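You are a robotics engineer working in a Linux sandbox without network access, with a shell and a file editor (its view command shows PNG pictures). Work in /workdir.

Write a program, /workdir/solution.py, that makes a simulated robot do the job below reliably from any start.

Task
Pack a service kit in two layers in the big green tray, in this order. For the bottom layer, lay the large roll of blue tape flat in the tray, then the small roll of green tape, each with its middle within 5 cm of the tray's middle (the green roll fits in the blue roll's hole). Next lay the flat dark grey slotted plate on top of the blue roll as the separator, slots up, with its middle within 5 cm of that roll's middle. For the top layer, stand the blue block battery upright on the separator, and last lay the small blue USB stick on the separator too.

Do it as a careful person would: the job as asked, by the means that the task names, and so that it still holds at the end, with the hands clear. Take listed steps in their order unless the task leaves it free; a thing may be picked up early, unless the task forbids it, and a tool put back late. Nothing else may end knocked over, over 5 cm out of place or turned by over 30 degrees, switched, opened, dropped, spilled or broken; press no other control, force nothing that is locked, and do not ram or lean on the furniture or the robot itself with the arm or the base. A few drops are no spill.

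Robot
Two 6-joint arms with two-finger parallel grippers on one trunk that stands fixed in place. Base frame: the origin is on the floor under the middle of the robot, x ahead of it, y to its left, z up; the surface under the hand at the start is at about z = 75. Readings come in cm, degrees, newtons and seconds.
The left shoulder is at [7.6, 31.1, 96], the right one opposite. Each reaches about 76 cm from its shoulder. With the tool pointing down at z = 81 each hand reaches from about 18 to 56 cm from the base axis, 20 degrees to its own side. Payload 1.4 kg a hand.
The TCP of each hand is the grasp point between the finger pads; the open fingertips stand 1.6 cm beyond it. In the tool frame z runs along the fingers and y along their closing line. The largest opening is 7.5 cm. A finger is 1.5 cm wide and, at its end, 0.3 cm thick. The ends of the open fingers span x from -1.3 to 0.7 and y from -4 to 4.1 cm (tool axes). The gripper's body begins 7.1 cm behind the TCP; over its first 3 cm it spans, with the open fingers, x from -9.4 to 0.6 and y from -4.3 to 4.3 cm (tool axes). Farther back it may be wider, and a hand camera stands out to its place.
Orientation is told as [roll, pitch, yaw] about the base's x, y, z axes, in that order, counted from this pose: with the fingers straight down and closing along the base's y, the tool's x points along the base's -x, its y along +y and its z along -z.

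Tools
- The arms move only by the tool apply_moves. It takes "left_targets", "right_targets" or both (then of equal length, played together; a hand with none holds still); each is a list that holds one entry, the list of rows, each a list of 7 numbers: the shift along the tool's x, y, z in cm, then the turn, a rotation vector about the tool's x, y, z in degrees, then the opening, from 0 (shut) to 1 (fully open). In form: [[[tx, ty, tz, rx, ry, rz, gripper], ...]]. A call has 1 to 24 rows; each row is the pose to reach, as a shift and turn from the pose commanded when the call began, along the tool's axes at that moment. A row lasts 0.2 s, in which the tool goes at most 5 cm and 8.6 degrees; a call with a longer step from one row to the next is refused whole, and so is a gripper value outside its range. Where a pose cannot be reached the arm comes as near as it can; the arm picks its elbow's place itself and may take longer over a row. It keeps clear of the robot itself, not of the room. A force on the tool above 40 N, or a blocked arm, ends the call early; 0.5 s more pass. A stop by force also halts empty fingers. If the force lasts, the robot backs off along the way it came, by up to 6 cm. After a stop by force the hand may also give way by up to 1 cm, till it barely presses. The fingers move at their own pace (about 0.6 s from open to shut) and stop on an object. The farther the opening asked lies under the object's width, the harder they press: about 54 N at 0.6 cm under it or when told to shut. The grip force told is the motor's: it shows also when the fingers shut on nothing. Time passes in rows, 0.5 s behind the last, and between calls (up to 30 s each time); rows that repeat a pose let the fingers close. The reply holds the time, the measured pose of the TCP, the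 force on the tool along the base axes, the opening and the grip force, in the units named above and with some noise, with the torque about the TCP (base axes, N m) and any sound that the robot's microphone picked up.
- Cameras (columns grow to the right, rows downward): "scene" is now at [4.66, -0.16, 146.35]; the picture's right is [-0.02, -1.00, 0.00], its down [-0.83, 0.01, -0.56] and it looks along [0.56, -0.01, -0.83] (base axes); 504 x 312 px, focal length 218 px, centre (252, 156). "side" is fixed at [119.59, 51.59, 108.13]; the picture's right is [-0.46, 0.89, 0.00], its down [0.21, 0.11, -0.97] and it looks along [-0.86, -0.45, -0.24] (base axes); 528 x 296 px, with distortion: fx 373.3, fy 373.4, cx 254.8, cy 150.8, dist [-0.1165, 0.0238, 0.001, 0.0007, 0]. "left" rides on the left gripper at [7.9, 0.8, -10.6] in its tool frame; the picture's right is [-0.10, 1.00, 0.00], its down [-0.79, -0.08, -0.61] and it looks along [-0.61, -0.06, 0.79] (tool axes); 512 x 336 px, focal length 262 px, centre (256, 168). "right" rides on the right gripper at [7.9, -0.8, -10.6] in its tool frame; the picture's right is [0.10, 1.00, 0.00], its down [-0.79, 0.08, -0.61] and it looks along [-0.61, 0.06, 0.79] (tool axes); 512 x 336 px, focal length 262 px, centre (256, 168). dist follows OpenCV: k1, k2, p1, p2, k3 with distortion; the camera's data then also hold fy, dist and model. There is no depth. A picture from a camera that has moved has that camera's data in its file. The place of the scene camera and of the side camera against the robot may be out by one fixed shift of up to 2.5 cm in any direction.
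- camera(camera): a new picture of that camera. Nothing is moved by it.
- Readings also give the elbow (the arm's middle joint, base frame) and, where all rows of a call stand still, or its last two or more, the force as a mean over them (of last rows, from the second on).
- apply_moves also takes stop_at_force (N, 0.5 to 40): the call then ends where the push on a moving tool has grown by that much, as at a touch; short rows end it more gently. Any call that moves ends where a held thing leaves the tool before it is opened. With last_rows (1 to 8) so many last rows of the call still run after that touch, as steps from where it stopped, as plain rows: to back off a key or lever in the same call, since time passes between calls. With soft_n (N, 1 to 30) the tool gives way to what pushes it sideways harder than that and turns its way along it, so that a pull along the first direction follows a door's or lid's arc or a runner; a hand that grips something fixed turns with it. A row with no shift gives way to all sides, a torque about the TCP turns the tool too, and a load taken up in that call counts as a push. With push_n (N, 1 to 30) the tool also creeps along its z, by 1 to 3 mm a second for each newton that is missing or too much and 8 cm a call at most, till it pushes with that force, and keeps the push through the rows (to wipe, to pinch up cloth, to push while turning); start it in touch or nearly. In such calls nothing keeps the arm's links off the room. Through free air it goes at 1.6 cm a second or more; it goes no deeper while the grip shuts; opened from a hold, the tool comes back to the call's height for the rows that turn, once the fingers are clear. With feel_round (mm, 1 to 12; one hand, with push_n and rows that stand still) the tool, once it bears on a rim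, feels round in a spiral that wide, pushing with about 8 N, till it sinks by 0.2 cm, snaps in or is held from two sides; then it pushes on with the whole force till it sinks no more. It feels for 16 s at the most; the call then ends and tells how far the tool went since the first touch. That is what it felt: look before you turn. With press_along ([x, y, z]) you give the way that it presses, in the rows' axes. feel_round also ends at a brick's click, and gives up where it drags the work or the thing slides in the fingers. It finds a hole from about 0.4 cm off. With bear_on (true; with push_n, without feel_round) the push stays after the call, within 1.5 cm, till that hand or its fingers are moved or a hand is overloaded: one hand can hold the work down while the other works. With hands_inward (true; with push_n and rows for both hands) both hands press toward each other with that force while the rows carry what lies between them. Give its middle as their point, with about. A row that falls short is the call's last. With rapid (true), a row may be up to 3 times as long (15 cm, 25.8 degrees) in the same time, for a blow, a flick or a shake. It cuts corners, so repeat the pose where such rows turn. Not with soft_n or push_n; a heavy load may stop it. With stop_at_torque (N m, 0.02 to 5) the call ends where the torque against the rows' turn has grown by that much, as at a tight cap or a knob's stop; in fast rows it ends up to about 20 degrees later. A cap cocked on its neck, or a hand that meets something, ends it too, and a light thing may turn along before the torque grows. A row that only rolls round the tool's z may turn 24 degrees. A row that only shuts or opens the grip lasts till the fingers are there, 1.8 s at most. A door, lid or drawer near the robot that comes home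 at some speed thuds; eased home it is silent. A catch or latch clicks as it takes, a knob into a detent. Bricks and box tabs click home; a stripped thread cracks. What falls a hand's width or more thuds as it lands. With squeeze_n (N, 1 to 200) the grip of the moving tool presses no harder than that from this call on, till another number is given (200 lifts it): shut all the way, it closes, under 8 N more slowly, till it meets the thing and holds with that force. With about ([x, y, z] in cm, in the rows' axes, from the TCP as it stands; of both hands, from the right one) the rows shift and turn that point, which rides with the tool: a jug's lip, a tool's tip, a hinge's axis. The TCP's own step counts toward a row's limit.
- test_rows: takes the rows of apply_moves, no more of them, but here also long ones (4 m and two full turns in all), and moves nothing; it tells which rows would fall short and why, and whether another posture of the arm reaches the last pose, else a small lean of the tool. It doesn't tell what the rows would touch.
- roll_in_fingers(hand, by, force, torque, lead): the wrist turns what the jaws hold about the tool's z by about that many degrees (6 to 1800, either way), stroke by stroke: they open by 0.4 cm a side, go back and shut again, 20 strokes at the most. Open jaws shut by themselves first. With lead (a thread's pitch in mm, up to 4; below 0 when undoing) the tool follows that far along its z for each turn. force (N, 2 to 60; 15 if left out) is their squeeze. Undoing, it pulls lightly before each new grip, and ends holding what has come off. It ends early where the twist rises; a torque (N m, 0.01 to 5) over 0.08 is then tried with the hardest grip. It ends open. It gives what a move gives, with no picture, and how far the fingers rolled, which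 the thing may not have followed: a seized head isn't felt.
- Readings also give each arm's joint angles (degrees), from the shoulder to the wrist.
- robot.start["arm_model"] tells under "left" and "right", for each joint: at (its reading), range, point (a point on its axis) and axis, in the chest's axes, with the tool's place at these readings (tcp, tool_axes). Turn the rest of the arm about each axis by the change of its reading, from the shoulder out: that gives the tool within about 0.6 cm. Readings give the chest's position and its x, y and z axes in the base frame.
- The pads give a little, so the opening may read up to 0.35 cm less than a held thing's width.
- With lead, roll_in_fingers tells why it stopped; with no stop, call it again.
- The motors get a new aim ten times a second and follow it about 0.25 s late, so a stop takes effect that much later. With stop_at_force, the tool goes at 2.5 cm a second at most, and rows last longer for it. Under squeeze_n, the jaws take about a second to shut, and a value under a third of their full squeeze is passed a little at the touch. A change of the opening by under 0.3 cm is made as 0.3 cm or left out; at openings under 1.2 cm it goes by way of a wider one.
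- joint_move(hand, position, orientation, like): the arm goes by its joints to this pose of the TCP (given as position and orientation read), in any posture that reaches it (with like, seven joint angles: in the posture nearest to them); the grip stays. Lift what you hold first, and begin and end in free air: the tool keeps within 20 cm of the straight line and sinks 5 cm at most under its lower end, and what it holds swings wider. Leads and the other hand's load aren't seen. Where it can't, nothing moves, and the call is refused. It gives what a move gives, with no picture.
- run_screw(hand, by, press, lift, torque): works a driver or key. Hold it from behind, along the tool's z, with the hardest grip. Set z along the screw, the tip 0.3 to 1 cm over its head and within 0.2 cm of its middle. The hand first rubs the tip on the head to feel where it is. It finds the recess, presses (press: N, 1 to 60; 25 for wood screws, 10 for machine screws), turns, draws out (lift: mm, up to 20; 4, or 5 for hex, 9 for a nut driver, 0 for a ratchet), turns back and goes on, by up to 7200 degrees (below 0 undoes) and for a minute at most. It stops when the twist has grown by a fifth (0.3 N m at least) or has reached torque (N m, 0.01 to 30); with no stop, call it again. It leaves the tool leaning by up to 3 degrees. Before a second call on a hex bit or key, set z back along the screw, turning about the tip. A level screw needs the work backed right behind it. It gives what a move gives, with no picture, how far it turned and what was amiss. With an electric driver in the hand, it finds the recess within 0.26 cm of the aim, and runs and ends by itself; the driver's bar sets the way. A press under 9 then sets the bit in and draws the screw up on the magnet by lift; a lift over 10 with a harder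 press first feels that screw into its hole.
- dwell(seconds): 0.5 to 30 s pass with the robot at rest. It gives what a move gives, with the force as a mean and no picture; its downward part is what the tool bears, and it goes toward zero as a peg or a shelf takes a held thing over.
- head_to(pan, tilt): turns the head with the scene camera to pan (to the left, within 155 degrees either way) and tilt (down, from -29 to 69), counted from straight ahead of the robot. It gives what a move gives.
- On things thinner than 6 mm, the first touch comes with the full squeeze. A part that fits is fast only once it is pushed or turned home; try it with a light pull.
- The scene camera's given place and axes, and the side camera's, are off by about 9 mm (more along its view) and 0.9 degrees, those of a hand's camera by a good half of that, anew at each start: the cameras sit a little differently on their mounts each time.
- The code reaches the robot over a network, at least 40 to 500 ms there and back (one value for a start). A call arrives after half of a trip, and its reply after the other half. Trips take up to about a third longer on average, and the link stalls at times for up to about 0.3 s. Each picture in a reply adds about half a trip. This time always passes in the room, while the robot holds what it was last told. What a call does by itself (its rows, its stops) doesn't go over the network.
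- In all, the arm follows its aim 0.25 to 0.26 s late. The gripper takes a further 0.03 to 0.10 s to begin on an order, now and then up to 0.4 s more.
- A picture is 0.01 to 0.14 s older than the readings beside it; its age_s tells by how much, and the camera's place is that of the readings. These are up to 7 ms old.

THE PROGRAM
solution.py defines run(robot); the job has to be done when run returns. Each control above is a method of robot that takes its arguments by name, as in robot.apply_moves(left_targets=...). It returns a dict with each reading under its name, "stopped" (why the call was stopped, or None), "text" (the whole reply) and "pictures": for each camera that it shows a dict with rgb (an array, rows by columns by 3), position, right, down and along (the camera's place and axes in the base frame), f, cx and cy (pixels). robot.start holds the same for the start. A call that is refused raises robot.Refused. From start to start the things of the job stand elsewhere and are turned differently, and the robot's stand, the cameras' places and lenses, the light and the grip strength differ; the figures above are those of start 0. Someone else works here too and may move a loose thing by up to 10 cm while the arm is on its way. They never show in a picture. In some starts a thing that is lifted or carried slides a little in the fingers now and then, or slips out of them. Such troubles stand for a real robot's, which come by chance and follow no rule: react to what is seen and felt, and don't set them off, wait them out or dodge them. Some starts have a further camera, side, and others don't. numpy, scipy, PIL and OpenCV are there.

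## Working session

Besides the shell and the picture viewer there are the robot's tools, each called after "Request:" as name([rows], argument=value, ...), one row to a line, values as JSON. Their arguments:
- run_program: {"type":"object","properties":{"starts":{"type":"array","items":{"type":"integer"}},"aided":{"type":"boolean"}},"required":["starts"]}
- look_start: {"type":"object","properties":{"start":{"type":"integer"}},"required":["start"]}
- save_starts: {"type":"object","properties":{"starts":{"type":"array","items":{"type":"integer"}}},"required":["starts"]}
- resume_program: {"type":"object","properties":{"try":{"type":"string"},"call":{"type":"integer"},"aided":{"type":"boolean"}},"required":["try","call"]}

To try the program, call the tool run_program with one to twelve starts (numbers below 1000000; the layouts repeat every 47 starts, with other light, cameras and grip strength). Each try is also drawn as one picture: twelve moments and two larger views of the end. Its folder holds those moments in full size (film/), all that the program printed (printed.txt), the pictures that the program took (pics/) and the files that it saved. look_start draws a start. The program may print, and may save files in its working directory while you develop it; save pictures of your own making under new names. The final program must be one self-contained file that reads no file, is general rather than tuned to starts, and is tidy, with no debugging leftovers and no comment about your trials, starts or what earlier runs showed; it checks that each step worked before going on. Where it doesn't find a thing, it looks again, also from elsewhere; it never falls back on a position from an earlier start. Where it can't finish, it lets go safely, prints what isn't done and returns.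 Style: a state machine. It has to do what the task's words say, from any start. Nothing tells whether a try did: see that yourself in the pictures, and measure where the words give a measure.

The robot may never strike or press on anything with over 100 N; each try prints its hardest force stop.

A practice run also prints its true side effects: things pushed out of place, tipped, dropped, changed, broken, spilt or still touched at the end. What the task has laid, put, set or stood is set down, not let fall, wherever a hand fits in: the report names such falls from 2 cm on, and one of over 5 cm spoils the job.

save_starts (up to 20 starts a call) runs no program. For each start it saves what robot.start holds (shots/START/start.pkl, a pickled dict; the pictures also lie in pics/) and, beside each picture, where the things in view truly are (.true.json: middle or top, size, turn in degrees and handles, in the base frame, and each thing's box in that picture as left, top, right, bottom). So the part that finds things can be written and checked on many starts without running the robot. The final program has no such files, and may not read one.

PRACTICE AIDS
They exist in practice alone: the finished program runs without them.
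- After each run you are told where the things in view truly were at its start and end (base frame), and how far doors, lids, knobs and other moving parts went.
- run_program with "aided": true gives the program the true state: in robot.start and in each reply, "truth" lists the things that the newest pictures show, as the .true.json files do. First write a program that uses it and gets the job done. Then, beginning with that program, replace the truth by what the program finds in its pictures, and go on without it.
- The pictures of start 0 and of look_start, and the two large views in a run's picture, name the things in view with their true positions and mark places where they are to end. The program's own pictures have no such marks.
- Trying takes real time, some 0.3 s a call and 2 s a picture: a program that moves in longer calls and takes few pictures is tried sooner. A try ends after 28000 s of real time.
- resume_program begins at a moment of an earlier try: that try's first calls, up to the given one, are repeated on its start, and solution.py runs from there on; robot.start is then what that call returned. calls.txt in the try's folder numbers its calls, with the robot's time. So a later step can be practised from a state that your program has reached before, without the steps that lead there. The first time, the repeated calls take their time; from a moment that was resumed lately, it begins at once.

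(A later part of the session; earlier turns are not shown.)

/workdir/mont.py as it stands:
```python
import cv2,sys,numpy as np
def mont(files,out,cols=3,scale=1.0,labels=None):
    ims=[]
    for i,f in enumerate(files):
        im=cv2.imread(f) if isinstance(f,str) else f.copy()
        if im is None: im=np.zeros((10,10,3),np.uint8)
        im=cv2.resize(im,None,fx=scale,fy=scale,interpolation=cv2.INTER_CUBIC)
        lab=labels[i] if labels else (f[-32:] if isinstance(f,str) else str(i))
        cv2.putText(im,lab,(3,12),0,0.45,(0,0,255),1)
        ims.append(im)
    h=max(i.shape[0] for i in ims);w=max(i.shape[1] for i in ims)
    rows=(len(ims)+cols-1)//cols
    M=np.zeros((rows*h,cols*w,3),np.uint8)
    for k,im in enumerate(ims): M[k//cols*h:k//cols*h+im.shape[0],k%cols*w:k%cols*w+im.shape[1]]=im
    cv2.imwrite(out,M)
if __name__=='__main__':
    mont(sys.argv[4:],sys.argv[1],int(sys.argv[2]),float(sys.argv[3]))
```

```bash
cd /workdir && cat src/e_arm.py src/f_plan.py
```

```text
# ------------------------------------------------------------------------------------ the robot

class Setback(Exception):
    """A step did not work out."""


class Arm:
    """One arm with its gripper and camera.

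    Poses that go in and out are true ones. The readings differ from them by offsets of the
    joints, which the camera's pictures reveal bit by bit.
    """

    def __init__(self, robot, side):
        self.robot, self.side, self.base = robot, side, ARM_BASE[side]
        mirror = MIRROR[side]
        self.rest = shift(26, -42 * mirror, 100) @ hand_pose(-25 * mirror, 0)
        self.calibration = Calibration(spread=[0.3, 0.3, 0.5, 2.2, 1.2, 2.2, 0.15],
                                       drift=[0, 0, 0, 0.35, 0.45, 0.1, 0.3])
        self.zeroed = jacobian(side, shift(42, -30 * mirror, 85) @ DOWN)[3:]
        mount = shift(7.95, -0.79 * mirror, -10.63) @ turn(Z, 90 - 5.6 * mirror) @ turn(X, -37.75)
        self.note(robot.start)
        self.aim, self.opening = self.reading, FULL_OPENING
        view = View(robot.start["pictures"][side], mount, Calibration([0.4, 0.4, 0.4, 0.5, 0.5, 0.5]))
        self.mount = fit(view, Fingers(self.width), np.eye(4), np.zeros(6)).camera
        self.body = np.vstack([box_points([5, 4.8, 1.5], (4, 5, 2)) + [-4.4, 0, -8.6],
                               np.linspace([1, 0, -12], [7, 0, -11], 4),
                               apply(self.mount, box_points([1.2, 1.2, 1.2]) - Z)])

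    def note(self, reply):
        self.reading = shift(*reply[f"{self.side}_position"])
        self.reading[:3, :3] = Rotation.from_euler("xyz", reply[f"{self.side}_orientation"], degrees=True).as_matrix()
        self.reading = self.reading @ DOWN
        self.width = reply[f"{self.side}_grip_width"]
        self.elbow = np.array(reply[f"{self.side}_elbow"])

    def offsets(self):
        """The joints' offsets, and the shift with which the readings are right ahead of the arm."""
        joints, sag = np.split(self.calibration.errors, [6])
        return joints, shift(*(sag * Z - self.zeroed @ joints))

    @property
    def tool(self):
        joints, moved = self.offsets()
        return moved @ tool_at(self.side, joints_for(self.side, self.reading)[0] + joints)

    def joints(self, tools):
        """Joint readings for true tool poses, and the reach that is left over."""
        offsets, moved = self.offsets()
        joints, reach = joints_for(self.side, inverse(moved) @ tools)
        return joints - offsets, reach

    def slack(self, tools):
        """Roughly how far tool poses lie inside what the arm can reach."""
        joints, reach = self.joints(tools)
        to_limit = np.minimum(joints - JOINT_RANGE[:, 0], JOINT_RANGE[:, 1] - joints).min(-1)
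        return np.minimum(reach, to_limit / 4)

    def check_reach(self, tool):
        if self.slack(tool) < -0.4:
            raise Setback(f"the {self.side} arm does not reach there")

    def outline(self, opening):
        """Points on fingers, gripper and camera in the tool frame, for one opening or a stack."""
        line = np.vstack([np.linspace(*pair, 4) for side in (FINGER_FRONT, FINGER_BACK) for pair in zip(side, side[1:])])
        fingers = [finger_points(line, opening, sign) for sign in (-1, 1)]
        return np.concatenate(fingers + [np.broadcast_to(self.body, np.shape(opening) + self.body.shape)], -2)

    def pause(self):
        """Wait till the arm has stopped swaying."""
        self.note(self.robot.dwell(seconds=0.8))

    def view(self):
        self.pause()
        tool = self.tool
        effect = np.c_[jacobian(self.side, self.reading), np.eye(6)[:, 5]]
        effect[3:, :6] -= self.zeroed
        picture = self.robot.camera(camera=self.side)["pictures"][self.side]
        view = View(picture, tool @ self.mount, self.calibration, effect, tool[:3, 3])
        for sign in (-1, 1):
            view.hide(apply(tool, finger_points(np.vstack([FINGER_FRONT, FINGER_BACK]), self.width, sign)))
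        view.hide(apply(tool, box_points([5, 6, 0.5]) + [-4.4, 0, -7.1]))
        return view

    def follow(self, aims, **options):
        """Send poses, given as the readings count them, as rows."""
        for first in range(0, len(aims), 24):
            part = aims[first:first + 24]
            steps = [difference(np.eye(4), inverse(self.aim) @ aim) for aim in part]
            rows = [[*step[3:].tolist(), *step[:3].tolist(), float(self.opening / FULL_OPENING)] for step in steps]
            reply = self.robot.apply_moves(**{f"{self.side}_targets": [rows]}, **options)
            self.note(reply)
            self.aim = self.reading if reply["stopped"] else part[-1]
            if reply["stopped"]:
                raise Setback(f"the {self.side} arm stopped: {reply['stopped']}")

    def trace(self, aims, pace):
        """Go along a path of aims, starting and ending gently, by up to pace cm a row."""
        aims = np.concatenate([self.aim[None], aims])
        steps = np.array([difference(*pair) for pair in zip(aims, aims[1:])])
        rows = np.cumsum(np.r_[0, np.maximum(length(steps[:, 3:]), length(steps[:, :3]) / 2) / pace + 1e-6])
        progress = np.sin(np.linspace(0, np.pi / 2, 2 + int(rows[-1] * np.pi / 2))[1:]) ** 2
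        marks = np.interp(progress * rows[-1], rows, np.arange(len(aims))) - 1e-9
        self.follow([nudge(steps[int(k)] * (k % 1), aims[int(k), :3, 3]) @ aims[int(k)] for k in marks] + [aims[-1]])

    def glide(self, tools, pace=2.0):
        """Go straight to a pose, or through a stack of poses."""
        self.trace(tool_at(self.side, self.joints(tools.reshape(-1, 4, 4))[0]), pace)

    def raised(self, tools, points, height):
        """Tool poses lifted till some points of theirs are at a height, and drawn in to stay in reach."""
        tools = shift(z=np.maximum(height - apply(tools, points)[..., 2].min(-1), 0)) @ tools
        inward = unit((self.base - tools[..., :3, 3]) * [1, 1, 0])
        return shift(*(inward.T * 1.1 * np.maximum(0.3 - self.joints(tools)[1], 0))) @ tools

    def travel(self, goal, height, cargo=np.empty((0, 3))):
        """Rise, swing over by the joints with hand and cargo above a height, and go down to a pose."""
        self.check_reach(goal)
        points = np.vstack([self.outline(self.width), cargo])
        ends = self.raised(np.array([self.tool, goal]), points, height)
        if ends[0, 2, 3] > self.tool[2, 3] + 0.5:
            self.glide(ends[0])
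        way = tool_at(self.side, np.linspace(*self.joints(ends)[0], 16) + self.offsets()[0])
        self.glide(self.raised(self.offsets()[1] @ way[1:], points, height), pace=3.8)
        if ends[1, 2, 3] > goal[2, 3]:
            self.glide(goal)

    def settle(self, goal, tolerance=0.12, tries=5):
        """Bring the tool to a pose nearby by aiming beyond it as far as the soft joints fall short."""
        self.check_reach(goal)
        for attempt in range(tries):
            miss = difference(self.tool, goal)
            if length(miss[3:] * [1, 1, 0.6]) < tolerance and length(miss[:3]) < 1.2:
                break
            aim = nudge(miss * (0.8 if attempt else 1), self.aim[:3, 3]) @ self.aim
            beyond = aim[:3, 3] - self.reading[:3, 3] - miss[3:]
            self.trace((shift(*(np.clip(beyond, -1.8, 1.8) - beyond)) @ aim)[None], pace=1.0)
        return difference(self.tool, goal)[3:]

    def touch_down(self, goal, beyond=1.2):
        """Lower the tool along the vertical through a pose till it stalls; tells how far above it."""
        heights = [self.tool[2, 3]]
        while heights[-1] > goal[2, 3] - beyond:
            aside = np.clip(0.4 * (goal - self.tool)[:2, 3], -0.08, 0.08)
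            self.follow([shift(*aside, -0.2) @ self.aim])
            heights.append(self.tool[2, 3])
            past_friction = len(heights) > 3 and heights[0] - heights[-1] > 0.15 or len(heights) > 8
            if past_friction and heights[-3] - heights[-1] < 0.12:
                break
        return heights[-1] - goal[2, 3]

    def grip(self, opening, **options):
        self.opening = min(opening, FULL_OPENING)
        self.follow([self.aim] * 4, **options)


class Head:
    def __init__(self, robot, arms):
        self.robot, self.arms = robot, arms
        self.calibration = Calibration([0.7, 0.7, 0.7, 1.5, 1.5, 1.5])
        self.pan, self.aligned = None, False

    def align(self, error):
        """Shift the camera by its last unknown error, and keep it there."""
        errors = self.calibration.errors + np.r_[0, 0, 0, error]
        self.calibration = Calibration(np.full(6, 0.01))
        self.calibration.errors, self.aligned = errors, True

    def view(self, pan=0):
        if pan != self.pan:
            self.robot.head_to(pan=pan, tilt=54)
            self.pan = pan
        picture = self.robot.camera(camera="scene")["pictures"]["scene"]
        camera = np.eye(4)
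        camera[:3] = np.transpose([picture[key] for key in ("right", "down", "along", "position")])
        view = View(picture, nudge(self.calibration.errors, camera[:3, 3]) @ camera, self.calibration)
        for arm in self.arms:
            wrist = apply(arm.tool, [[-FINGER_OFFSET, 0, -8], [-FINGER_OFFSET, 0, -HAND_LINK - WRIST_LINK]])
            joints = np.vstack([wrist, arm.elbow, arm.base])
            for link in zip(joints, joints[1:]):
                view.hide(np.vstack([end + box_points([3, 3, 3]) for end in link]))
            for part in np.split(apply(arm.tool, arm.outline(arm.width)), [-12]):
                view.hide(part)
        return view


# ------------------------------------------------------------------------------------- planning

@dataclass
class Move:
    grip: Grips
    place: np.ndarray  # where the thing goes, in its base's frame if it has one
    base: Thing = None
    cost: float = 0.0

    @property
    def goal(self):
        return self.base.pose @ self.place if self.base else self.place


def tool_costs(bench, arm, tools, openings, thing, *ignored):
    """How awkward each tool pose is; infinite where it's out of reach or the hand would bump."""
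    slack = np.minimum(arm.slack(tools), arm.slack(shift(z=9) @ tools) + 1.2)
    costs, fine = np.full(len(tools), np.inf), slack > 0.5
    tools, outline = tools[fine], arm.outline(np.broadcast_to(openings, fine.shape)[fine])
    points = apply(tools, outline)
    over_bench = np.where(outline[..., 2] < -3, points[..., 2] - BENCH, np.inf)
    room = np.minimum(bench.distance(points, thing, *ignored), over_bench - 0.5).min(1)
    wrist = abs(arm.joints(tools)[0][:, 4:] - [90, 0]).sum(1)
    costs[fine] = np.where(room > 0.25, np.maximum(2 - room, 0) ** 2 + np.maximum(1.5 - slack[fine], 0) + wrist / 150
                           + np.sqrt(bench.in_clutter(points, thing).sum(1)), np.inf)
    return costs


def best_pairing(bench, arm, thing, grips, places, place_costs, base):
    """The handiest of all moves that some grips and places make, or None."""
    grip, place = grid(np.arange(len(grips.cost)), np.arange(len(places))).astype(int)
    tools = places[place] @ grips.hold[grip]
    costs = grips.cost[grip] + np.broadcast_to(place_costs, len(places))[place]
    chosen = np.argsort(costs + 3 * np.maximum(1.5 - arm.slack(tools), 0))[:3000]
    grip, place = grip[chosen], place[chosen]
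    costs = costs[chosen] + tool_costs(bench, arm, tools[chosen], grips[grip].width + 1, thing, base, bench.green)
    if not np.isfinite(costs).any():
        return None
    best = costs.argmin()
    return Move(grips[grip[best]], inverse(base.pose if base else np.eye(4)) @ places[place[best]], base, costs[best])


def plan_move(bench, arm, thing):
    """The handiest move into the kit, or to a spare place if that saves much trouble, or None."""
    grips = thing.shape.grips(thing.pose)
    grips.cost += tool_costs(bench, arm, thing.pose @ grips.approach, grips.opening, thing)
    grips = grips[np.argsort(grips.cost)[:np.isfinite(grips.cost).sum()]]
    grips = grips[np.sort(np.unique(grips.hold.round(2), axis=0, return_index=True)[1])[:250]]
    move = best_pairing(bench, arm, thing, grips, *bench.places(thing), thing.base)
    for attitude, detour in zip(thing.shape.attitudes, (4, 8, 8)):
        if not move or move.cost > grips.cost[0] + detour:
            places, costs = bench.spare_places(arm, thing, attitude)
            relay = best_pairing(bench, arm, thing, grips, places, costs + detour, None)
            move = min(filter(None, (move, relay)), key=lambda choice: choice.cost, default=None)
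    return move


def plan_tug(bench, arm, thing):
    """Start and end of a stroke in which the shut fingertips drag a thing to a handier spot, or None."""
    points = apply(thing.pose, thing.shape.solid)
    x, y, _ = points[length(points - arm.base).argmin()]
    outward = bearing(thing.pose[:3, 3] - arm.base)
    aside, lean, roll, way = grid((-30, 0, 30), np.arange(0, 66, 5), np.arange(-90, 91, 30), np.arange(-150, 181, 30))
    starts = shift(x, y, thing.corners()[:, 2].max()) @ hand_pose(outward + aside, lean) @ turn(Z, roll) @ shift(z=-1.48)
    strokes = shift(*-6 * turn(Z, outward + way)[:, :3, 0].T)
    ends, moved = strokes @ starts, apply(strokes @ thing.pose, thing.shape.hull) + Z
    costs = (tool_costs(bench, arm, starts, 0.0, thing) + tool_costs(bench, arm, ends, 0.0, thing) + abs(way) / 30
             + np.maximum(4 - bench.distance(moved, thing).min(1), 0) ** 2 + 2 * bench.blocked(thing, moved, 0))
    return (starts[costs.argmin()], ends[costs.argmin()]) if np.isfinite(costs).any() else None


def plan_look(bench, arm, thing, pose, swing=0.0):
    """A tool pose from which the hand's camera has a free view of a thing at some pose."""
    target = pose[:3, 3]
    aside, lean, higher = grid(np.arange(-90, 91, 15), np.arange(-10, 46, 5), (0, 3, 6))
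    turns = hand_pose(bearing(target - arm.base) + aside, lean)
    rays = turns[:, :3, :3] @ unit(np.array([-0.42, 0, 1]))
    eyes = target + rays / rays[:, 2:] * (17 + 0.9 * thing.shape.half.max() + higher[:, None])
    tools = shift(*(eyes - turns[:, :3, :3] @ arm.mount[:3, 3]).T) @ turns
    corners = apply(pose, thing.shape.hull[::len(thing.shape.hull) // 8]) + 0.2 * Z
    sight = corners + np.arange(0.5, 12, 0.5)[:, None, None, None] * unit(eyes[:, None] - corners)
    hidden = (bench.distance(sight, thing) < 0).any(0).mean(1)
    points = apply(tools, arm.outline(FULL_OPENING))
    too_low = np.maximum(bench.safe_height + 1.5 - points[..., 2].min(1), 2 - bench.distance(points).min(1))
    costs = (abs(aside - swing) / 45 + abs(lean - 10) / 15 + higher / 4 + 8 * hidden
             + 20 * np.maximum(too_low, 0) + 20 * np.maximum(0.8 - arm.slack(tools), 0))
    return arm.raised(tools[costs.argmin()], arm.outline(FULL_OPENING), bench.safe_height)
```

```bash
cd /workdir && cat src/g_job.py src/z_dev.py build.sh ed.py lg.sh
```

```text
# -------------------------------------------------------------------------------- state machine

MOST_ATTEMPTS = 14  # for each thing
WORK_AREA = shift(50, 0, BENCH), 62
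SWEEP = shift(*grid((32, 49, 66), np.arange(-54, 55, 18), [BENCH + 1]))


class State(Enum):
    SURVEY = auto()
    INSPECT = auto()
    PLAN = auto()
    TUG = auto()
    GRASP = auto()
    CARRY = auto()
    SET_DOWN = auto()
    VERIFY = auto()
    RECOVER = auto()
    FINISH = auto()
    DONE = auto()


class Job:
    """Each state is a method of the same name that returns the next state or raises a Setback."""

    def __init__(self, robot):
        self.robot = robot
        self.arms = [Arm(robot, side) for side in MIRROR]
        self.head = Head(robot, self.arms)
        self.bench = Bench()
        self.arm, self.thing = self.arms[0], self.bench.kit[0]
        self.spots = []  # poses at which the thing is still to be looked for
        self.moves = []  # the move under way, and those to fall back on with the thing in hand
        self.held = None  # the thing's pose in the tool frame while it is gripped

    def run(self):
        state = State.SURVEY
        while state is not State.DONE:
            try:
                state = getattr(self, state.name.lower())()
            except (Setback, self.robot.Refused) as trouble:
                print(f"{self.thing.name}, {state.name.lower()}: {trouble}")
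                state = State.DONE if state is State.FINISH else State.RECOVER
        for thing in self.bench.kit:
            if not thing.packed:
                print(f"Not done: the {thing.name} is not packed.")

    def survey(self):
        """With the arms aside, check the tray and what is in it, and find likely places of the next thing."""
        bench = self.bench
        self.thing.attempts += 1
        if self.thing.attempts > MOST_ATTEMPTS:
            return State.FINISH
        self.park(*self.arms)
        view = self.find_tray()
        for thing in bench.kit:
            seen = copy(thing)
            if thing.shape.large and bench.locate(view, seen, *((thing.pose, 14) if thing.packed else WORK_AREA)):
                if not thing.packed or apart(seen.pose, thing.pose) > 2.5:
                    thing.pose, thing.packed = seen.pose, False
        bench.note_clutter(view)
        for thing in bench.kit:
            thing.packed = thing.packed and bench.in_place(thing)
            if not thing.packed:
                self.thing, self.spots = thing, [] if thing.pose is None else [thing.pose]
                self.spots += bench.guesses(bench.mask(view, thing), thing, *WORK_AREA, count=4, by_turn=False)
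                self.spots += sorted(SWEEP, key=lambda spot: apart(spot, (self.spots + [bench.tray.pose])[0]))
                return State.INSPECT
        return State.FINISH

    def inspect(self):
        """Measure the thing from close by at the next likely place."""
        if not self.spots:
            self.thing.attempts += 3
            raise Setback("it is not to be found")
        bench, thing, spot = self.bench, self.thing, self.spots.pop(0)
        self.take_arm(self.arms_near(spot)[0])
        if not bench.locate(self.look_at(spot), thing, spot, 15):
            thing.pose, self.spots = None, [other for other in self.spots if apart(other, spot) > 5]
            return State.INSPECT
        if apart(thing.pose, spot) > 4 and not bench.locate(self.look_at(thing.pose), thing, thing.pose, 4):
            return State.INSPECT
        if not self.head.aligned:
            self.align_head()
        thing.packed = bench.in_place(thing)
        return State.SURVEY if thing.packed else State.PLAN

    def plan(self):
        for arm in self.arms_near(self.thing.pose):
            move = plan_move(self.bench, arm, self.thing)
            if move:
                self.take_arm(arm)
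                self.moves = [move, move, Move(move.grip, self.thing.pose)]
                return State.GRASP
        return State.TUG

    def tug(self):
        """Drag a thing that can't be gripped where it lies."""
        arm, stroke = self.arm, plan_tug(self.bench, self.arm, self.thing)
        if not stroke:
            raise Setback("there is no way to get at it")
        planned, arm.opening = self.thing.pose, 0.0
        self.hover(shift(z=3) @ stroke[0])
        start, end = (shift(*(self.thing.pose - planned)[:3, 3]) @ tool for tool in stroke)
        arm.settle(shift(z=0.6) @ start, tolerance=0.2)
        arm.touch_down(start)
        arm.trace([shift(*(end - start)[:3, 3] - 0.3 * Z) @ arm.aim], pace=0.6)
        self.thing.pose = shift(*(end - start)[:3, 3]) @ self.thing.pose
        return State.SURVEY

    def grasp(self):
        arm, thing, grip = self.arm, self.thing, self.moves[0].grip
        arm.opening = grip.opening
        self.hover(shift(z=grip.depth + 1.8) @ thing.pose @ grip.approach)
        goal = thing.pose @ grip.approach
        arm.settle(shift(z=grip.depth + 0.7) @ goal, tolerance=0.25)
        if thing.shape.thin:
            arm.settle(shift(z=0.5) @ goal, tolerance=0.2)
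            arm.touch_down(goal)
        else:
            arm.settle(goal, tolerance=0.2)
        arm.grip(0)
        if abs(arm.width - grip.width) > 0.9:
            arm.grip(grip.opening)
            raise Setback("the fingers did not get hold of it")
        self.held = inverse(shift(z=arm.tool[2, 3] - goal[2, 3]) @ thing.pose @ grip.hold) @ thing.pose
        thing.pose, thing.handled, thing.set_down = None, True, False
        return State.CARRY

    def carry(self):
        above = shift(z=self.rim_height() + 2.8) @ self.moves[0].goal @ inverse(self.held)
        self.arm.travel(above, self.bench.safe_height, apply(self.held, self.thing.shape.hull))
        return State.SET_DOWN

    def set_down(self):
        for above in (1.2, 0.6):
            goal = self.sight_place()
            self.arm.settle(shift(z=self.rim_height() + above) @ goal)
        if abs(self.arm.touch_down(goal)) > 1.1:
            raise Setback("it does not come to rest at the height of its place")
        self.let_go()
        return State.VERIFY

    def verify(self):
        """Look whether the thing lies as it should, and whether the others of its layer still do."""
        bench, thing = self.bench, self.thing
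        view = self.look_at(thing.pose)
        layer = bench.kit[:2] if thing in bench.kit[:2] else bench.kit[2:]
        for other in layer:
            if other is thing or other.packed:
                other.packed = bench.locate(view, other, other.pose, 8) and bench.in_place(other)
        if self.moves[0].base and not thing.packed:
            raise Setback("it is not seen to lie as it should")
        return State.SURVEY

    def recover(self):
        """Go on with a thing that is still in hand; else note where it fell and begin anew."""
        if self.held is None:
            return State.SURVEY
        self.arm.pause()
        if self.arm.width < 0.6:
            self.thing.pose, self.held = self.bench.below(self.thing, self.arm.tool @ self.held), None
            return State.SURVEY
        self.moves = self.moves[1:]
        if self.moves:
            return State.CARRY
        try:
            self.arm.touch_down(self.bench.below(self.thing, self.arm.tool @ self.held) @ inverse(self.held))
        finally:
            self.let_go()
        return State.SURVEY

    def finish(self):
        self.park(*self.arms)
        return State.DONE

    def arms_near(self, pose):
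        """The arms, the handier one for a place first."""
        return sorted(self.arms, key=lambda arm: length(pose[:3, 3] - arm.base) - 10 * (arm is self.arm))

    def park(self, *arms):
        for arm in arms:
            if length((arm.tool - arm.rest)[:3, 3]) > 4:
                arm.travel(arm.rest, self.bench.safe_height)

    def take_arm(self, arm):
        self.arm = arm
        self.park(*(other for other in self.arms if other is not arm))

    def look_at(self, pose):
        """A view of the thing at some pose, from another side with each attempt."""
        arm, swing = self.arm, (0, 45, -45)[self.thing.attempts % 3]
        arm.travel(plan_look(self.bench, arm, self.thing, pose, swing), self.bench.safe_height)
        if arm.opening < FULL_OPENING:
            arm.grip(FULL_OPENING)
        return arm.view()

    def hover(self, tool):
        """Go to a pose just over the thing and measure it once more from there."""
        bench, thing, planned = self.bench, self.thing, self.thing.pose
        self.arm.travel(tool, bench.safe_height)
        found = bench.locate(self.arm.view(), thing, planned, 2.5)
        change = difference(planned, thing.pose)
        if not found or length(change[:3]) > 15 or length(change[3:]) > 1.8:
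            raise Setback("it is no longer where it was")

    def rim_height(self):
        """How far the held thing has to be let down inside another."""
        return 2 * BLUE_ROLL.half[2] if self.thing is self.bench.green and self.moves[0].base else 0.0

    def sight_place(self):
        """Measure how the thing sits in the hand and where its base is; gives the tool's goal."""
        bench, arm, shape, move = self.bench, self.arm, self.thing.shape, self.moves[0]
        view = arm.view()
        if arm.width < 0.6:
            raise Setback("it has slipped out")
        expected = arm.tool @ self.held
        trials = [(expected, GRIPPED, 0)] + [(shift(z=-drop) @ expected, SLID, 0.08) for drop in (0, 0.7, 1.4, 2.1)]
        found = best_fit(view, shape, trials, least_merit=0.6, least_seen=0.15, calibrate=False)
        if found:
            self.held = inverse(arm.tool) @ found.pose
        view.hide(apply(arm.tool @ self.held, shape.hull), 4)
        if move.base and self.thing not in (bench.blue, bench.plate):
            before = move.base.pose
            if not bench.locate(view, move.base, before, 12) or apart(move.base.pose, before) > 2.5:
                raise Setback(f"the {move.base.name} is not where it was")
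        room_for_finger = 0.42 * np.sign(self.held[1, 3]) * (self.rim_height() > 0)
        return move.goal @ inverse(self.held) @ shift(y=room_for_finger)

    def let_go(self):
        arm, thing = self.arm, self.thing
        thing.pose, thing.set_down, self.held = arm.tool @ self.held, True, None
        arm.grip(arm.width + (0.7 if thing is self.bench.green else 1.6))
        arm.settle(arm.raised(arm.tool, arm.outline(arm.width), thing.corners()[:, 2].max() + 1.5), tries=1)

    def find_tray(self):
        """Gives a view from the head with the tray in it. What is packed goes along if it has moved."""
        bench, before = self.bench, self.bench.tray.pose
        for pan in (0, 20, -20):
            view = self.head.view(pan)
            if bench.locate(view, bench.tray, WORK_AREA[0] if before is None else before, 40, count=12):
                break
        else:
            raise Setback("the tray is not to be seen")
        for thing in bench.known():
            if thing.packed and apart(carried := bench.tray.pose @ inverse(before) @ thing.pose, thing.pose) > 1:
                thing.pose = carried
        return view

    def align_head(self):
        """Correct the head camera's place by the thing that a hand's camera has just measured."""
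        seen = copy(self.thing)
        if seen.shape.large and self.bench.locate(self.head.view(), seen, seen.pose, 6):
            error = (self.thing.pose - seen.pose)[:3, 3] * [1, 1, 0]
            self.head.align(error)
            self.bench.overview.camera = shift(*error) @ self.bench.overview.camera
            for thing in self.bench.known(self.thing):
                thing.pose = thing.pose if thing.packed else shift(*error) @ thing.pose


def run(robot):
    Job(robot).run()


# ---- DEV ONLY
import pickle as _pk, traceback as _tb, builtins as _b, time as _time
np.set_printoptions(precision=2, suppress=True, linewidth=220)
_L=[]; _REC=[]; _TR={}; _J=[None]; _N=[0]
_TN={'masking tape':'blue roll','insulating tape':'green roll','memory tray':'slotted plate','pass tray':'green tray','block battery':'battery','usb stick':'USB stick'}
def _log(*a): _L.append(f'[{_N[0]}] '+' '.join(f'{x:.2f}' if isinstance(x,float) else str(x) for x in a))
_P={}
def print(*a): _log('PRINT',*a); k=''.join(c for c in str(a[0]) if not c.isdigit()).replace('stopped: stopped in row','')[:90]; _P[k]=_P.get(k,0)+1
class _R:
    def __init__(s,r): s.r=r; s.start=r.start; s.Refused=r.Refused; s._t(r.start); _REC.append(('start',{},s._slim(r.start)))
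    def _slim(s,r): return {k:v for k,v in r.items() if k not in('left','right','scene','side')}
    def _t(s,r):
        for t in r.get('truth') or []:
            if t['name'] in _TN: _TR[_TN[t['name']]]=t
    def __getattr__(s,n):
        def f(**k):
            _N[0]+=1
            try: r=getattr(s.r,n)(**k)
            except s.Refused as e: _REC.append((n,k,str(e))); raise
            s._t(r); _REC.append((n,k,s._slim(r)))
            if r.get('stopped'): _log('STOP',r['stopped'],r['left_position'],r['right_position'],r['left_grip_width'],r['right_grip_width'])
            return r
        return f
def _cmp(name,P):
    t=_TR.get(name)
    if P is None: return 'None'
    return f"{P[:3,3]} yaw {bearing(P[:3,0]):.0f} tilt {tilt(P):.0f}"+(f" ERR {P[:3,3]-t['centre']} yaw {wrap(bearing(P[:3,0])-t['yaw']):.0f} truetilt {t.get('tilt')}" if t else '')
def _wrap(c,n,after):
    g=getattr(c,n) if isinstance(c,type) else c[n]
    def f(*a,**k):
        r=g(*a,**k); after(r,*a,**k); return r
    setattr(c,n,f) if isinstance(c,type) else c.__setitem__(n,f)
_F=[]; _DS=[]
def _keep(kind,v,name,g,radius):
    _DS.append(dict(radius=radius,n=_N[0],kind=kind,name=name,camera=v.camera.copy(),effect=v.effect,pivot=v.pivot,doubt=v.doubt.copy(),clear=np.packbits(v.clear),guesses=list(g),truth=dict(_TR),tool=_J[0].arm.tool,known={t.name:(t.pose,t.packed,t.handled) for t in [_J[0].bench.tray]+_J[0].bench.kit}))
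def _before(c,n,before):
    g=getattr(c,n) if isinstance(c,type) else c[n]
    def f(*a,**k):
        before(*a,**k); return g(*a,**k)
    setattr(c,n,f) if isinstance(c,type) else c.__setitem__(n,f)
_before(Bench,'locate',lambda b,v,t,g,r,*a,**k:_keep('rest',v,t.name,[g],r))
_before(globals(),'best_fit',lambda v,sh,tr,*a,**k:k['calibrate'] or _keep('held',v,_J[0].thing.name,[tr[0][0]],0))
def _bf(r,v,sh,tr,*a,**k):
    _F[:]=[f'{r.support:.2f}/{r.seen:.1f}/{ColourMatch(v,sh).scores(r.pose[None])[0]:.2f}/{r.errors@inverse(v.doubt)@r.errors:.0f}' if r else 'none']
    if not k['calibrate']: _log('  heldfit',_F[0],*(['d',difference(tr[0][0],r.pose),_cmp(_J[0].thing.name,r.pose)] if r else []))
_wrap(globals(),'best_fit',_bf)
_wrap(Bench,'locate',lambda r,b,v,t,g,*a,**k:_log('  measure','head' if len(v.doubt)==6 else 'hand',t.name,r,_F[0],_cmp(t.name,t.pose) if r else g[:3,3]))
_wrap(Arm,'settle',lambda r,a,*x,**k:_log('  settle',r))
_wrap(Arm,'touch_down',lambda r,a,g,*x,**k:_log('  touch',difference(g,a.tool)))
_wrap(Arm,'grip',lambda r,a,*x,**k:_log('  grip',float(a.opening),a.width))
def _pm(r,b,a,t,*x,**k):
    if r is None: return _log('  plan none')
    T=t.pose@r.grip.approach; _log('  plan',a.side,'cost',float(r.cost),'lean',float(180-tilt(T)),'w',float(r.grip.width),'open',float(r.grip.opening),'skew',float(length(difference(r.grip.approach,r.grip.hold)[:3])),'q',a.joints(T)[0],a.joints(r.goal@r.grip.hold)[0],'place',r.place[:3,3])
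_wrap(globals(),'plan_move',_pm)
def _state(n):
    g=getattr(Job,n)
    def f(s): _log(n.upper(),s.thing.name); return g(s)
    setattr(Job,n,f)
for _s in State:
    if _s is not State.DONE: _state(_s.name.lower())
def run(robot):
    t0=_time.process_time()
    try:
        _J[0]=Job(_R(robot)); _J[0].run()
        for a in _J[0].arms: _log('cal',a.calibration.errors)
        for t in _J[0].bench.known(): _log('final',t.name,_cmp(t.name,t.pose))
    except Exception: _log(_tb.format_exc()); _b.print('CRASH',_tb.format_exc()[-500:])
    finally:
        _b.print(' | '.join(f'{n}x {k}' for k,n in _P.items()))
        _log('cpu',_time.process_time()-t0)
        open('log.txt','w').write('\n'.join(_L)+'\n'); _pk.dump(_REC,open('rec.pkl','wb')); _pk.dump(_DS,open('ds.pkl','wb'))
#!/bin/bash
cd /workdir
if [ "$1" = final ]; then cat src/[a-y]_*.py > solution.py; else cat src/[a-z]_*.py $1 > solution.py; fi
python3 -c "import solution" && wc -l solution.py
import glob
def rep(a,b,n=1):
    hits=[f for f in sorted(glob.glob('/workdir/src/*.py')) if a in open(f).read()]
    assert hits, 'NOT FOUND: '+a[:80]
    tot=sum(open(f).read().count(a) for f in hits); assert n==0 or tot==n,(tot,a[:80])
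    for f in hits:
        s=open(f).read().replace(a,b); open(f,'w').write(s)
def between(a,b,new):
    hits=[f for f in sorted(glob.glob('/workdir/src/*.py')) if a in open(f).read()]; assert len(hits)==1,(hits,a)
    s=open(hits[0]).read(); assert s.count(a)==1,a; i=s.index(a); j=s.index(b,i+len(a)) if b else len(s); open(hits[0],'w').write(s[:i]+new+s[j:])
#!/bin/bash
# lg.sh run start from-pattern [to-pattern]
sed -n "/$3/,/${4:-^NEVER}/p" runs/$1_start$2/log.txt | grep -v "measure head.*True\|grip 7.50" | sed 's/  */ /g' | cut -c1-210
```

```bash
cd /workdir && ls runs | tail -30; ./lg.sh 009 4 "INSPECT USB" | head -70
```

```text
006_start0
006_start1
006_start2
006_start7
007_start2
007_start4
008_start0
008_start1
008_start10
008_start11
008_start12
008_start13
008_start14
008_start15
008_start16
008_start7
008_start8
008_start9
009_start1
009_start12
009_start14
009_start19
009_start2
009_start23
009_start3
009_start32
009_start4
009_start5
009_start6
009_start8
[197] INSPECT USB stick
[200] measure hand USB stick True 1.00/1.0/0.95/0 [74.33 -9.78 75.45] yaw 98 tilt 0 ERR [-0.17 0.12 0.05] yaw 1 truetilt 0
[200] PLAN USB stick
[200] plan none
[200] plan none
[200] TUG USB stick
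[204] measure hand USB stick True 1.00/1.0/0.96/0 [74.77 -9.5 75.45] yaw 96 tilt 0 ERR [0.27 0.4 0.05] yaw -1 truetilt 0
[205] settle [ 0.01 0.02 -0.17]
[210] touch [ 0.17 -0.74 -0.07 0.21 0.07 0.25]
[211] SURVEY USB stick
[215] measure head blue roll False none [49.26 10.09 76.65]
[215] measure head green roll False none [48.87 9.89 76.49]
[215] INSPECT USB stick
[219] measure hand USB stick True 1.00/1.0/0.93/0 [74.22 -9.93 75.45] yaw 97 tilt 0 ERR [-0.28 -0.03 0.05] yaw -0 truetilt 0
[222] measure hand USB stick True 1.00/1.0/0.94/0 [74.43 -9.64 75.45] yaw 97 tilt 0 ERR [-0.07 0.26 0.05] yaw 0 truetilt 0
[222] PLAN USB stick
[222] plan none
[222] plan none
[222] TUG USB stick
[226] measure hand USB stick True 1.00/1.0/1.00/0 [74.43 -9.5 75.45] yaw 96 tilt 0 ERR [-0.07 0.4 0.05] yaw -1 truetilt 0
[227] settle [-0.08 0.04 -0.21]
[232] touch [ 0.19 -0.97 0.05 0.15 0.02 0.19]
[233] SURVEY USB stick
[237] measure head blue roll False none [49.26 10.09 76.65]
[237] measure head green roll False none [48.87 9.89 76.49]
[237] INSPECT USB stick
[241] measure hand USB stick True 1.00/1.0/0.93/0 [74.52 -9.91 75.45] yaw 98 tilt 0 ERR [ 0.02 -0.01 0.05] yaw 1 truetilt 0
[244] measure hand USB stick True 1.00/1.0/0.94/0 [ 74.63 -10.04 75.45] yaw 100 tilt 0 ERR [ 0.13 -0.14 0.05] yaw 3 truetilt 0
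[244] PLAN USB stick
[244] plan none
[244] plan none
[244] TUG USB stick
[248] measure hand USB stick True 1.00/1.0/0.96/0 [74.82 -9.6 75.45] yaw 96 tilt 0 ERR [0.32 0.3 0.05] yaw -1 truetilt 0
[249] settle [0.08 0.13 0.14]
[255] touch [ 0.6 -2.12 0.04 0.54 0.16 0.25]
[256] SURVEY USB stick
[260] measure head blue roll False none [49.26 10.09 76.65]
[260] measure head green roll False none [48.87 9.89 76.49]
[260] INSPECT USB stick
[264] measure hand USB stick True 1.00/1.0/0.97/0 [74.09 -9.95 75.45] yaw 98 tilt 0 ERR [-0.41 -0.05 0.05] yaw -0 truetilt 0
[267] measure hand USB stick True 1.00/1.0/0.95/0 [74.11 -9.97 75.45] yaw 99 tilt 0 ERR [-0.39 -0.07 0.05] yaw 1 truetilt 0
[267] PLAN USB stick
[267] plan none
[267] plan none
[267] TUG USB stick
[271] measure hand USB stick True 1.00/1.0/0.94/0 [74.77 -9.6 75.45] yaw 96 tilt 0 ERR [0.27 0.3 0.05] yaw -2 truetilt 0
[272] settle [0.02 0. 0.24]
[280] touch [ 1.14 -3.28 0.12 0.8 0.22 0.25]
[281] SURVEY USB stick
[285] measure head blue roll False none [49.26 10.09 76.65]
[285] measure head green roll False none [48.87 9.89 76.49]
[285] INSPECT USB stick
[289] measure hand USB stick True 1.00/1.0/0.95/0 [74.05 -9.69 75.45] yaw 97 tilt 0 ERR [-0.45 0.21 0.05] yaw -1 truetilt 0
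[292] measure hand USB stick True 1.00/1.0/0.96/0 [74.12 -9.68 75.45] yaw 97 tilt 0 ERR [-0.38 0.22 0.05] yaw -1 truetilt 0
[292] PLAN USB stick
[292] plan none
[292] plan none
[292] TUG USB stick
[296] measure hand USB stick True 1.00/1.0/0.96/0 [74.75 -9.34 75.45] yaw 96 tilt 0 ERR [0.25 0.56 0.05] yaw -2 truetilt 0
[297] settle [-0.11 0.12 0.01]
[301] touch [ 0.37 -1.06 -0.19 0.31 -0.03 0.41]
[302] SURVEY USB stick
[306] measure head blue roll False none [49.26 10.09 76.65]
[306] measure head green roll False none [48.87 9.89 76.49]
[306] INSPECT USB stick
[310] measure hand USB stick True 1.00/1.0/0.96/0 [ 74.51 -10.22 75.45] yaw 99 tilt 0 ERR [ 0.01 -0.32 0.05] yaw 1 truetilt 0
[313] measure hand USB stick True 1.00/1.0/0.95/0 [ 74.56 -10.28 75.45] yaw 98 tilt 0 ERR [ 0.06 -0.38 0.05] yaw -0 truetilt 0
[313] PLAN USB stick
[313] plan none
[313] plan none
```

```bash
cd /workdir && ./lg.sh 009 6 "INSPECT battery" | head -60; cat devlib.py tdn.py
```

```text
[134] INSPECT battery
[137] measure hand battery False none [ 66.74 -38.44 77.4 ]
[137] INSPECT battery
[140] measure hand battery False none [ 66.12 -44.64 77.4 ]
[140] INSPECT battery
[143] measure hand battery False none [ 77.28 -24.18 77.4 ]
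[143] INSPECT battery
[146] measure hand battery False none [ 66. -54. 76.]
[146] INSPECT battery
[149] measure hand battery False none [ 49. -36. 76.]
[149] INSPECT battery
[152] measure hand battery False none [ 66. -18. 76.]
[152] INSPECT battery
[155] measure hand battery False none [ 49. -54. 76.]
[155] INSPECT battery
[158] measure hand battery False none [ 49. -18. 76.]
[158] INSPECT battery
[161] measure hand battery False none [ 32. -36. 76.]
[161] INSPECT battery
[164] measure hand battery False none [ 32. -54. 76.]
[164] INSPECT battery
[168] measure hand battery False none [66. 0. 76.]
[168] INSPECT battery
[171] measure hand battery False none [ 32. -18. 76.]
[171] INSPECT battery
[174] measure hand battery False none [49. 0. 76.]
[174] INSPECT battery
[177] measure hand battery False none [32. 0. 76.]
[177] INSPECT battery
[181] measure hand battery False none [66. 18. 76.]
[181] INSPECT battery
[184] measure hand battery False none [49. 18. 76.]
[184] INSPECT battery
[187] measure hand battery False none [32. 18. 76.]
[187] INSPECT battery
[190] measure hand battery False none [66. 36. 76.]
[190] INSPECT battery
[193] measure hand battery False none [49. 36. 76.]
[193] INSPECT battery
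[196] measure hand battery False none [32. 36. 76.]
[196] INSPECT battery
[199] measure hand battery False none [66. 54. 76.]
[199] INSPECT battery
[202] measure hand battery False none [49. 54. 76.]
[202] INSPECT battery
[205] measure hand battery False none [32. 54. 76.]
[205] INSPECT battery
[205] PRINT battery, inspect: it is not to be found
[205] RECOVER battery
[205] SURVEY battery
[207] measure head blue roll False none [36.65 5.6 76.84]
[207] measure head green roll False none [36.37 5.48 76.53]
[207] INSPECT battery
[210] measure hand battery False none [ 77.28 -24.18 77.4 ]
[210] INSPECT battery
[213] measure hand battery False none [ 66.74 -38.44 77.4 ]
[213] INSPECT battery
[216] measure hand battery False none [ 66.12 -44.64 77.4 ]
[216] INSPECT battery
[219] measure hand battery True 0.97/1.0/0.99/0 [ 54.73 -12.58 77.4 ] yaw -77 tilt 0 ERR [0.13 0.22 0. ] yaw 180 truetilt 0
import glob,pickle,json,time
for f in sorted(glob.glob('src/[a-y]_*.py')): exec(compile(open(f).read(),f,'exec'))
from mont import mont
np.set_printoptions(precision=2,suppress=True,linewidth=200)
NAMES={'masking tape':BLUE_ROLL,'insulating tape':GREEN_ROLL,'memory tray':PLATE,'pass tray':TRAY,'block battery':BATTERY,'usb stick':STICK}
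def truth(s):
    tr={t['name']:shift(*t['centre'])@turn(Z,t['yaw']) for f in glob.glob(f'shots/{s}/pics/000_*.true.json') for t in json.load(open(f))['things'] if t['name'] in NAMES}
    for n in tr: tr[n][2,3]=75+NAMES[n].half[2]
    return tr
def overlay(v,pairs,S=1.25):
    im=cv2.resize(np.clip(v.rgb*(.6+.4*v.clear[...,None]),0,255).astype(np.uint8)[:,:,::-1],None,fx=S,fy=S,interpolation=cv2.INTER_CUBIC)
    for sh,T in pairs:
        E=sh.edges((inverse(T)@v.camera)[:3,3],True); P,_,o,f=match_edges(v,E,T,2)
        for u,oo,ff in zip(v.project(P),o,f): cv2.circle(im,tuple((((u+.5)*S-.5)*16).astype(int)),12,(0,255,255) if ff and abs(oo)<1.3 else (0,0,255),-1,cv2.LINE_AA,4)
    return im
def _read(r,side):
    T=shift(*r[side+'_position']); T[:3,:3]=Rotation.from_euler('xyz',r[side+'_orientation'],degrees=True).as_matrix(); return T@DOWN
def _mount(side): return shift(7.95,-.79*MIRROR[side],-10.63)@turn(Z,90-5.6*MIRROR[side])@turn(X,-37.75)
def _calib(pic,side):
    return fit(View(pic,_mount(side),Calibration([.4,.4,.4,.5,.5,.5])),Fingers(7.51),np.eye(4),np.zeros(6)).camera
def _jac(side,T):
    q=joints_for(side,T)[0]; T0=tool_at(side,q); return np.array([difference(T0,t) for t in tool_at(side,q+.1*np.eye(6))]).T*10
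def _handview(pic,r,side,M,cal):
    T=_read(r,side); j=_jac(side,T); j[3:]-=_jac(side,shift(42,-30*MIRROR[side],85)@DOWN)[3:]; E=np.c_[j,np.eye(6)[:,3:]]
    T=nudge(E@cal.errors,T[:3,3])@T; v=View(pic,T@M,cal,E,T[:3,3])
    for sg in (-1,1): v.hide(apply(T,finger_points(np.vstack([FINGER_FRONT,FINGER_BACK]),r[side+'_grip_width'],sg)))
    v.hide(apply(T,box_points([5,6,.5])+[-4.4,0,-7.1]))
    return v
def _headview(pic):
    C=np.eye(4); C[:3]=np.array([pic[k] for k in('right','down','along','position')]).T
    return View(pic,C,Calibration([.7,.7,.7,1.5,1.5,1.5]))
SHAPE={'blue roll':BLUE_ROLL,'green roll':GREEN_ROLL,'slotted plate':PLATE,'green tray':TRAY,'battery':BATTERY,'USB stick':STICK}
def items(pattern,name=None,kind=None,cam='hand',ns=None):
    for d in sorted(glob.glob('runs/'+pattern)):
        try: ds=pickle.load(open(d+'/ds.pkl','rb'))
        except FileNotFoundError: continue
        rec=pickle.load(open(d+'/rec.pkl','rb')); last=None
        for e in ds:
            if (name and e['name']!=name) or (kind and e['kind']!=kind) or (cam and (cam=='head')!=(len(e['doubt'])==6)) or (ns and e['n'] not in ns) or last==(e['n'],e['name'],e['kind']): continue
            last=(e['n'],e['name'],e['kind']); k=e['n']
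            while not rec[k][2].get('pictures'): k-=1
            pic=list(rec[k][2]['pictures'].values())[0]; c=Calibration(np.ones(len(e['doubt']))); c.doubt=e["doubt"].copy(); c.drift*=0; c.doubt[-1,-1]+=.07*(len(c.doubt)==7 and d<"runs/009")
            v=View(pic,e['camera'],c,e['effect'],e['pivot']); v.clear=np.unpackbits(e['clear'])[:v.clear.size].reshape(v.clear.shape).copy()
            t=e['truth'].get(e['name']); e=dict(e,view=v,tag=f"{d[5:].replace('_start','.')}#{e['n']}",true=shift(*t['centre'])@turn(Z,t['yaw']) if t else None)
            b=Bench()
            for th in [b.tray]+b.kit: th.pose,th.packed,th.handled=e['known'][th.name]
            e['bench']=b; e['thing']=[th for th in [b.tray]+b.kit if th.name==e['name']][0]
            yield e
def zoom(v,sh,T,R=60,S=3):
    im=overlay(v,[(sh,T)],S); u=(np.clip(v.project(T[:3,3]),0,[511,335])*S).astype(int); r=int(R*S)
    return np.ascontiguousarray(np.pad(im,((r,r),(r,r),(0,0)))[u[1]:u[1]+2*r,u[0]:u[0]+2*r])
import sys,pickle,numpy as np
np.set_printoptions(precision=2,suppress=True,linewidth=200)
rec=pickle.load(open(f'runs/{sys.argv[1]}/rec.pkl','rb'))
for n in range(int(sys.argv[2]),int(sys.argv[3])+1):
    c,k,r=rec[n]
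    if c!='apply_moves': print(n,c); continue
    s='left' if 'left_targets' in k else 'right'; rows=k[s+'_targets'][0]
    print(n,len(rows),np.array(r[s+'_position']),np.array(r[s+'_wrist_force']),np.array(r[s+'_joint angles'])[[1,3,4]],r[s+'_grip_width'])
```

```bash
cd /workdir && ./lg.sh 009 6 "^\[219\] measure" | head -40; python3 tdn.py 009_start4 203 214; ls runs/009_start4 runs/009_start4/film
```

```text
203 dwell
204 camera
205 7 [ 73.55 -10.46  79.15] [ 5.5  2.1 -1.4] [78.4 39.7  8.7] 0.0
206 1 [ 73.51 -10.49  79.07] [ 5.4  0.8 -0.2] [78.5 39.6  8.7] 0.0
207 1 [ 73.5  -10.48  78.9 ] [-3.9 -0.7  2.8] [78.6 39.7  8.6] 0.0
208 1 [ 73.58 -10.45  78.64] [-15.8  -2.7   3.5] [79.2 39.1  8.4] 0.0
209 1 [ 73.68 -10.35  78.72] [ 6.1  1.1 -0.4] [79.4 38.7  8.4] 0.0
210 1 [ 73.76 -10.37  78.65] [-8.5 -2.1  2.5] [79.6 38.9  7.7] 0.0
211 17 [ 68.3  -11.82  77.76] [ 6.4  3.6 -2.3] [ 64.   74.5 -13.4] 0.0
212 11 [ 68.23 -11.73  87.58] [ 2.   0.5 -1.5] [52.7 71.3  2.1] 0.0
213 24 [ 26.42 -42.71  99.95] [ 1.4 -0.8  1.9] [ -0.3 100.   76.9] 0.0
214 2 [ 26.23 -42.66 100.11] [ 4.  -1.1  0.1] [ -0.8 100.1  77.2] 0.0
runs/009_start4:
calls.txt
ds.pkl
film
film.png
log.txt
pics
printed.txt
rec.pkl
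solution.py

runs/009_start4/film:
00_0s.png
01_33s.png
02_80s.png
03_126s.png
04_188s.png
05_276s.png
06_378s.png
07_442s.png
08_524s.png
09_616s.png
10_722s.png
11_828s.png
```

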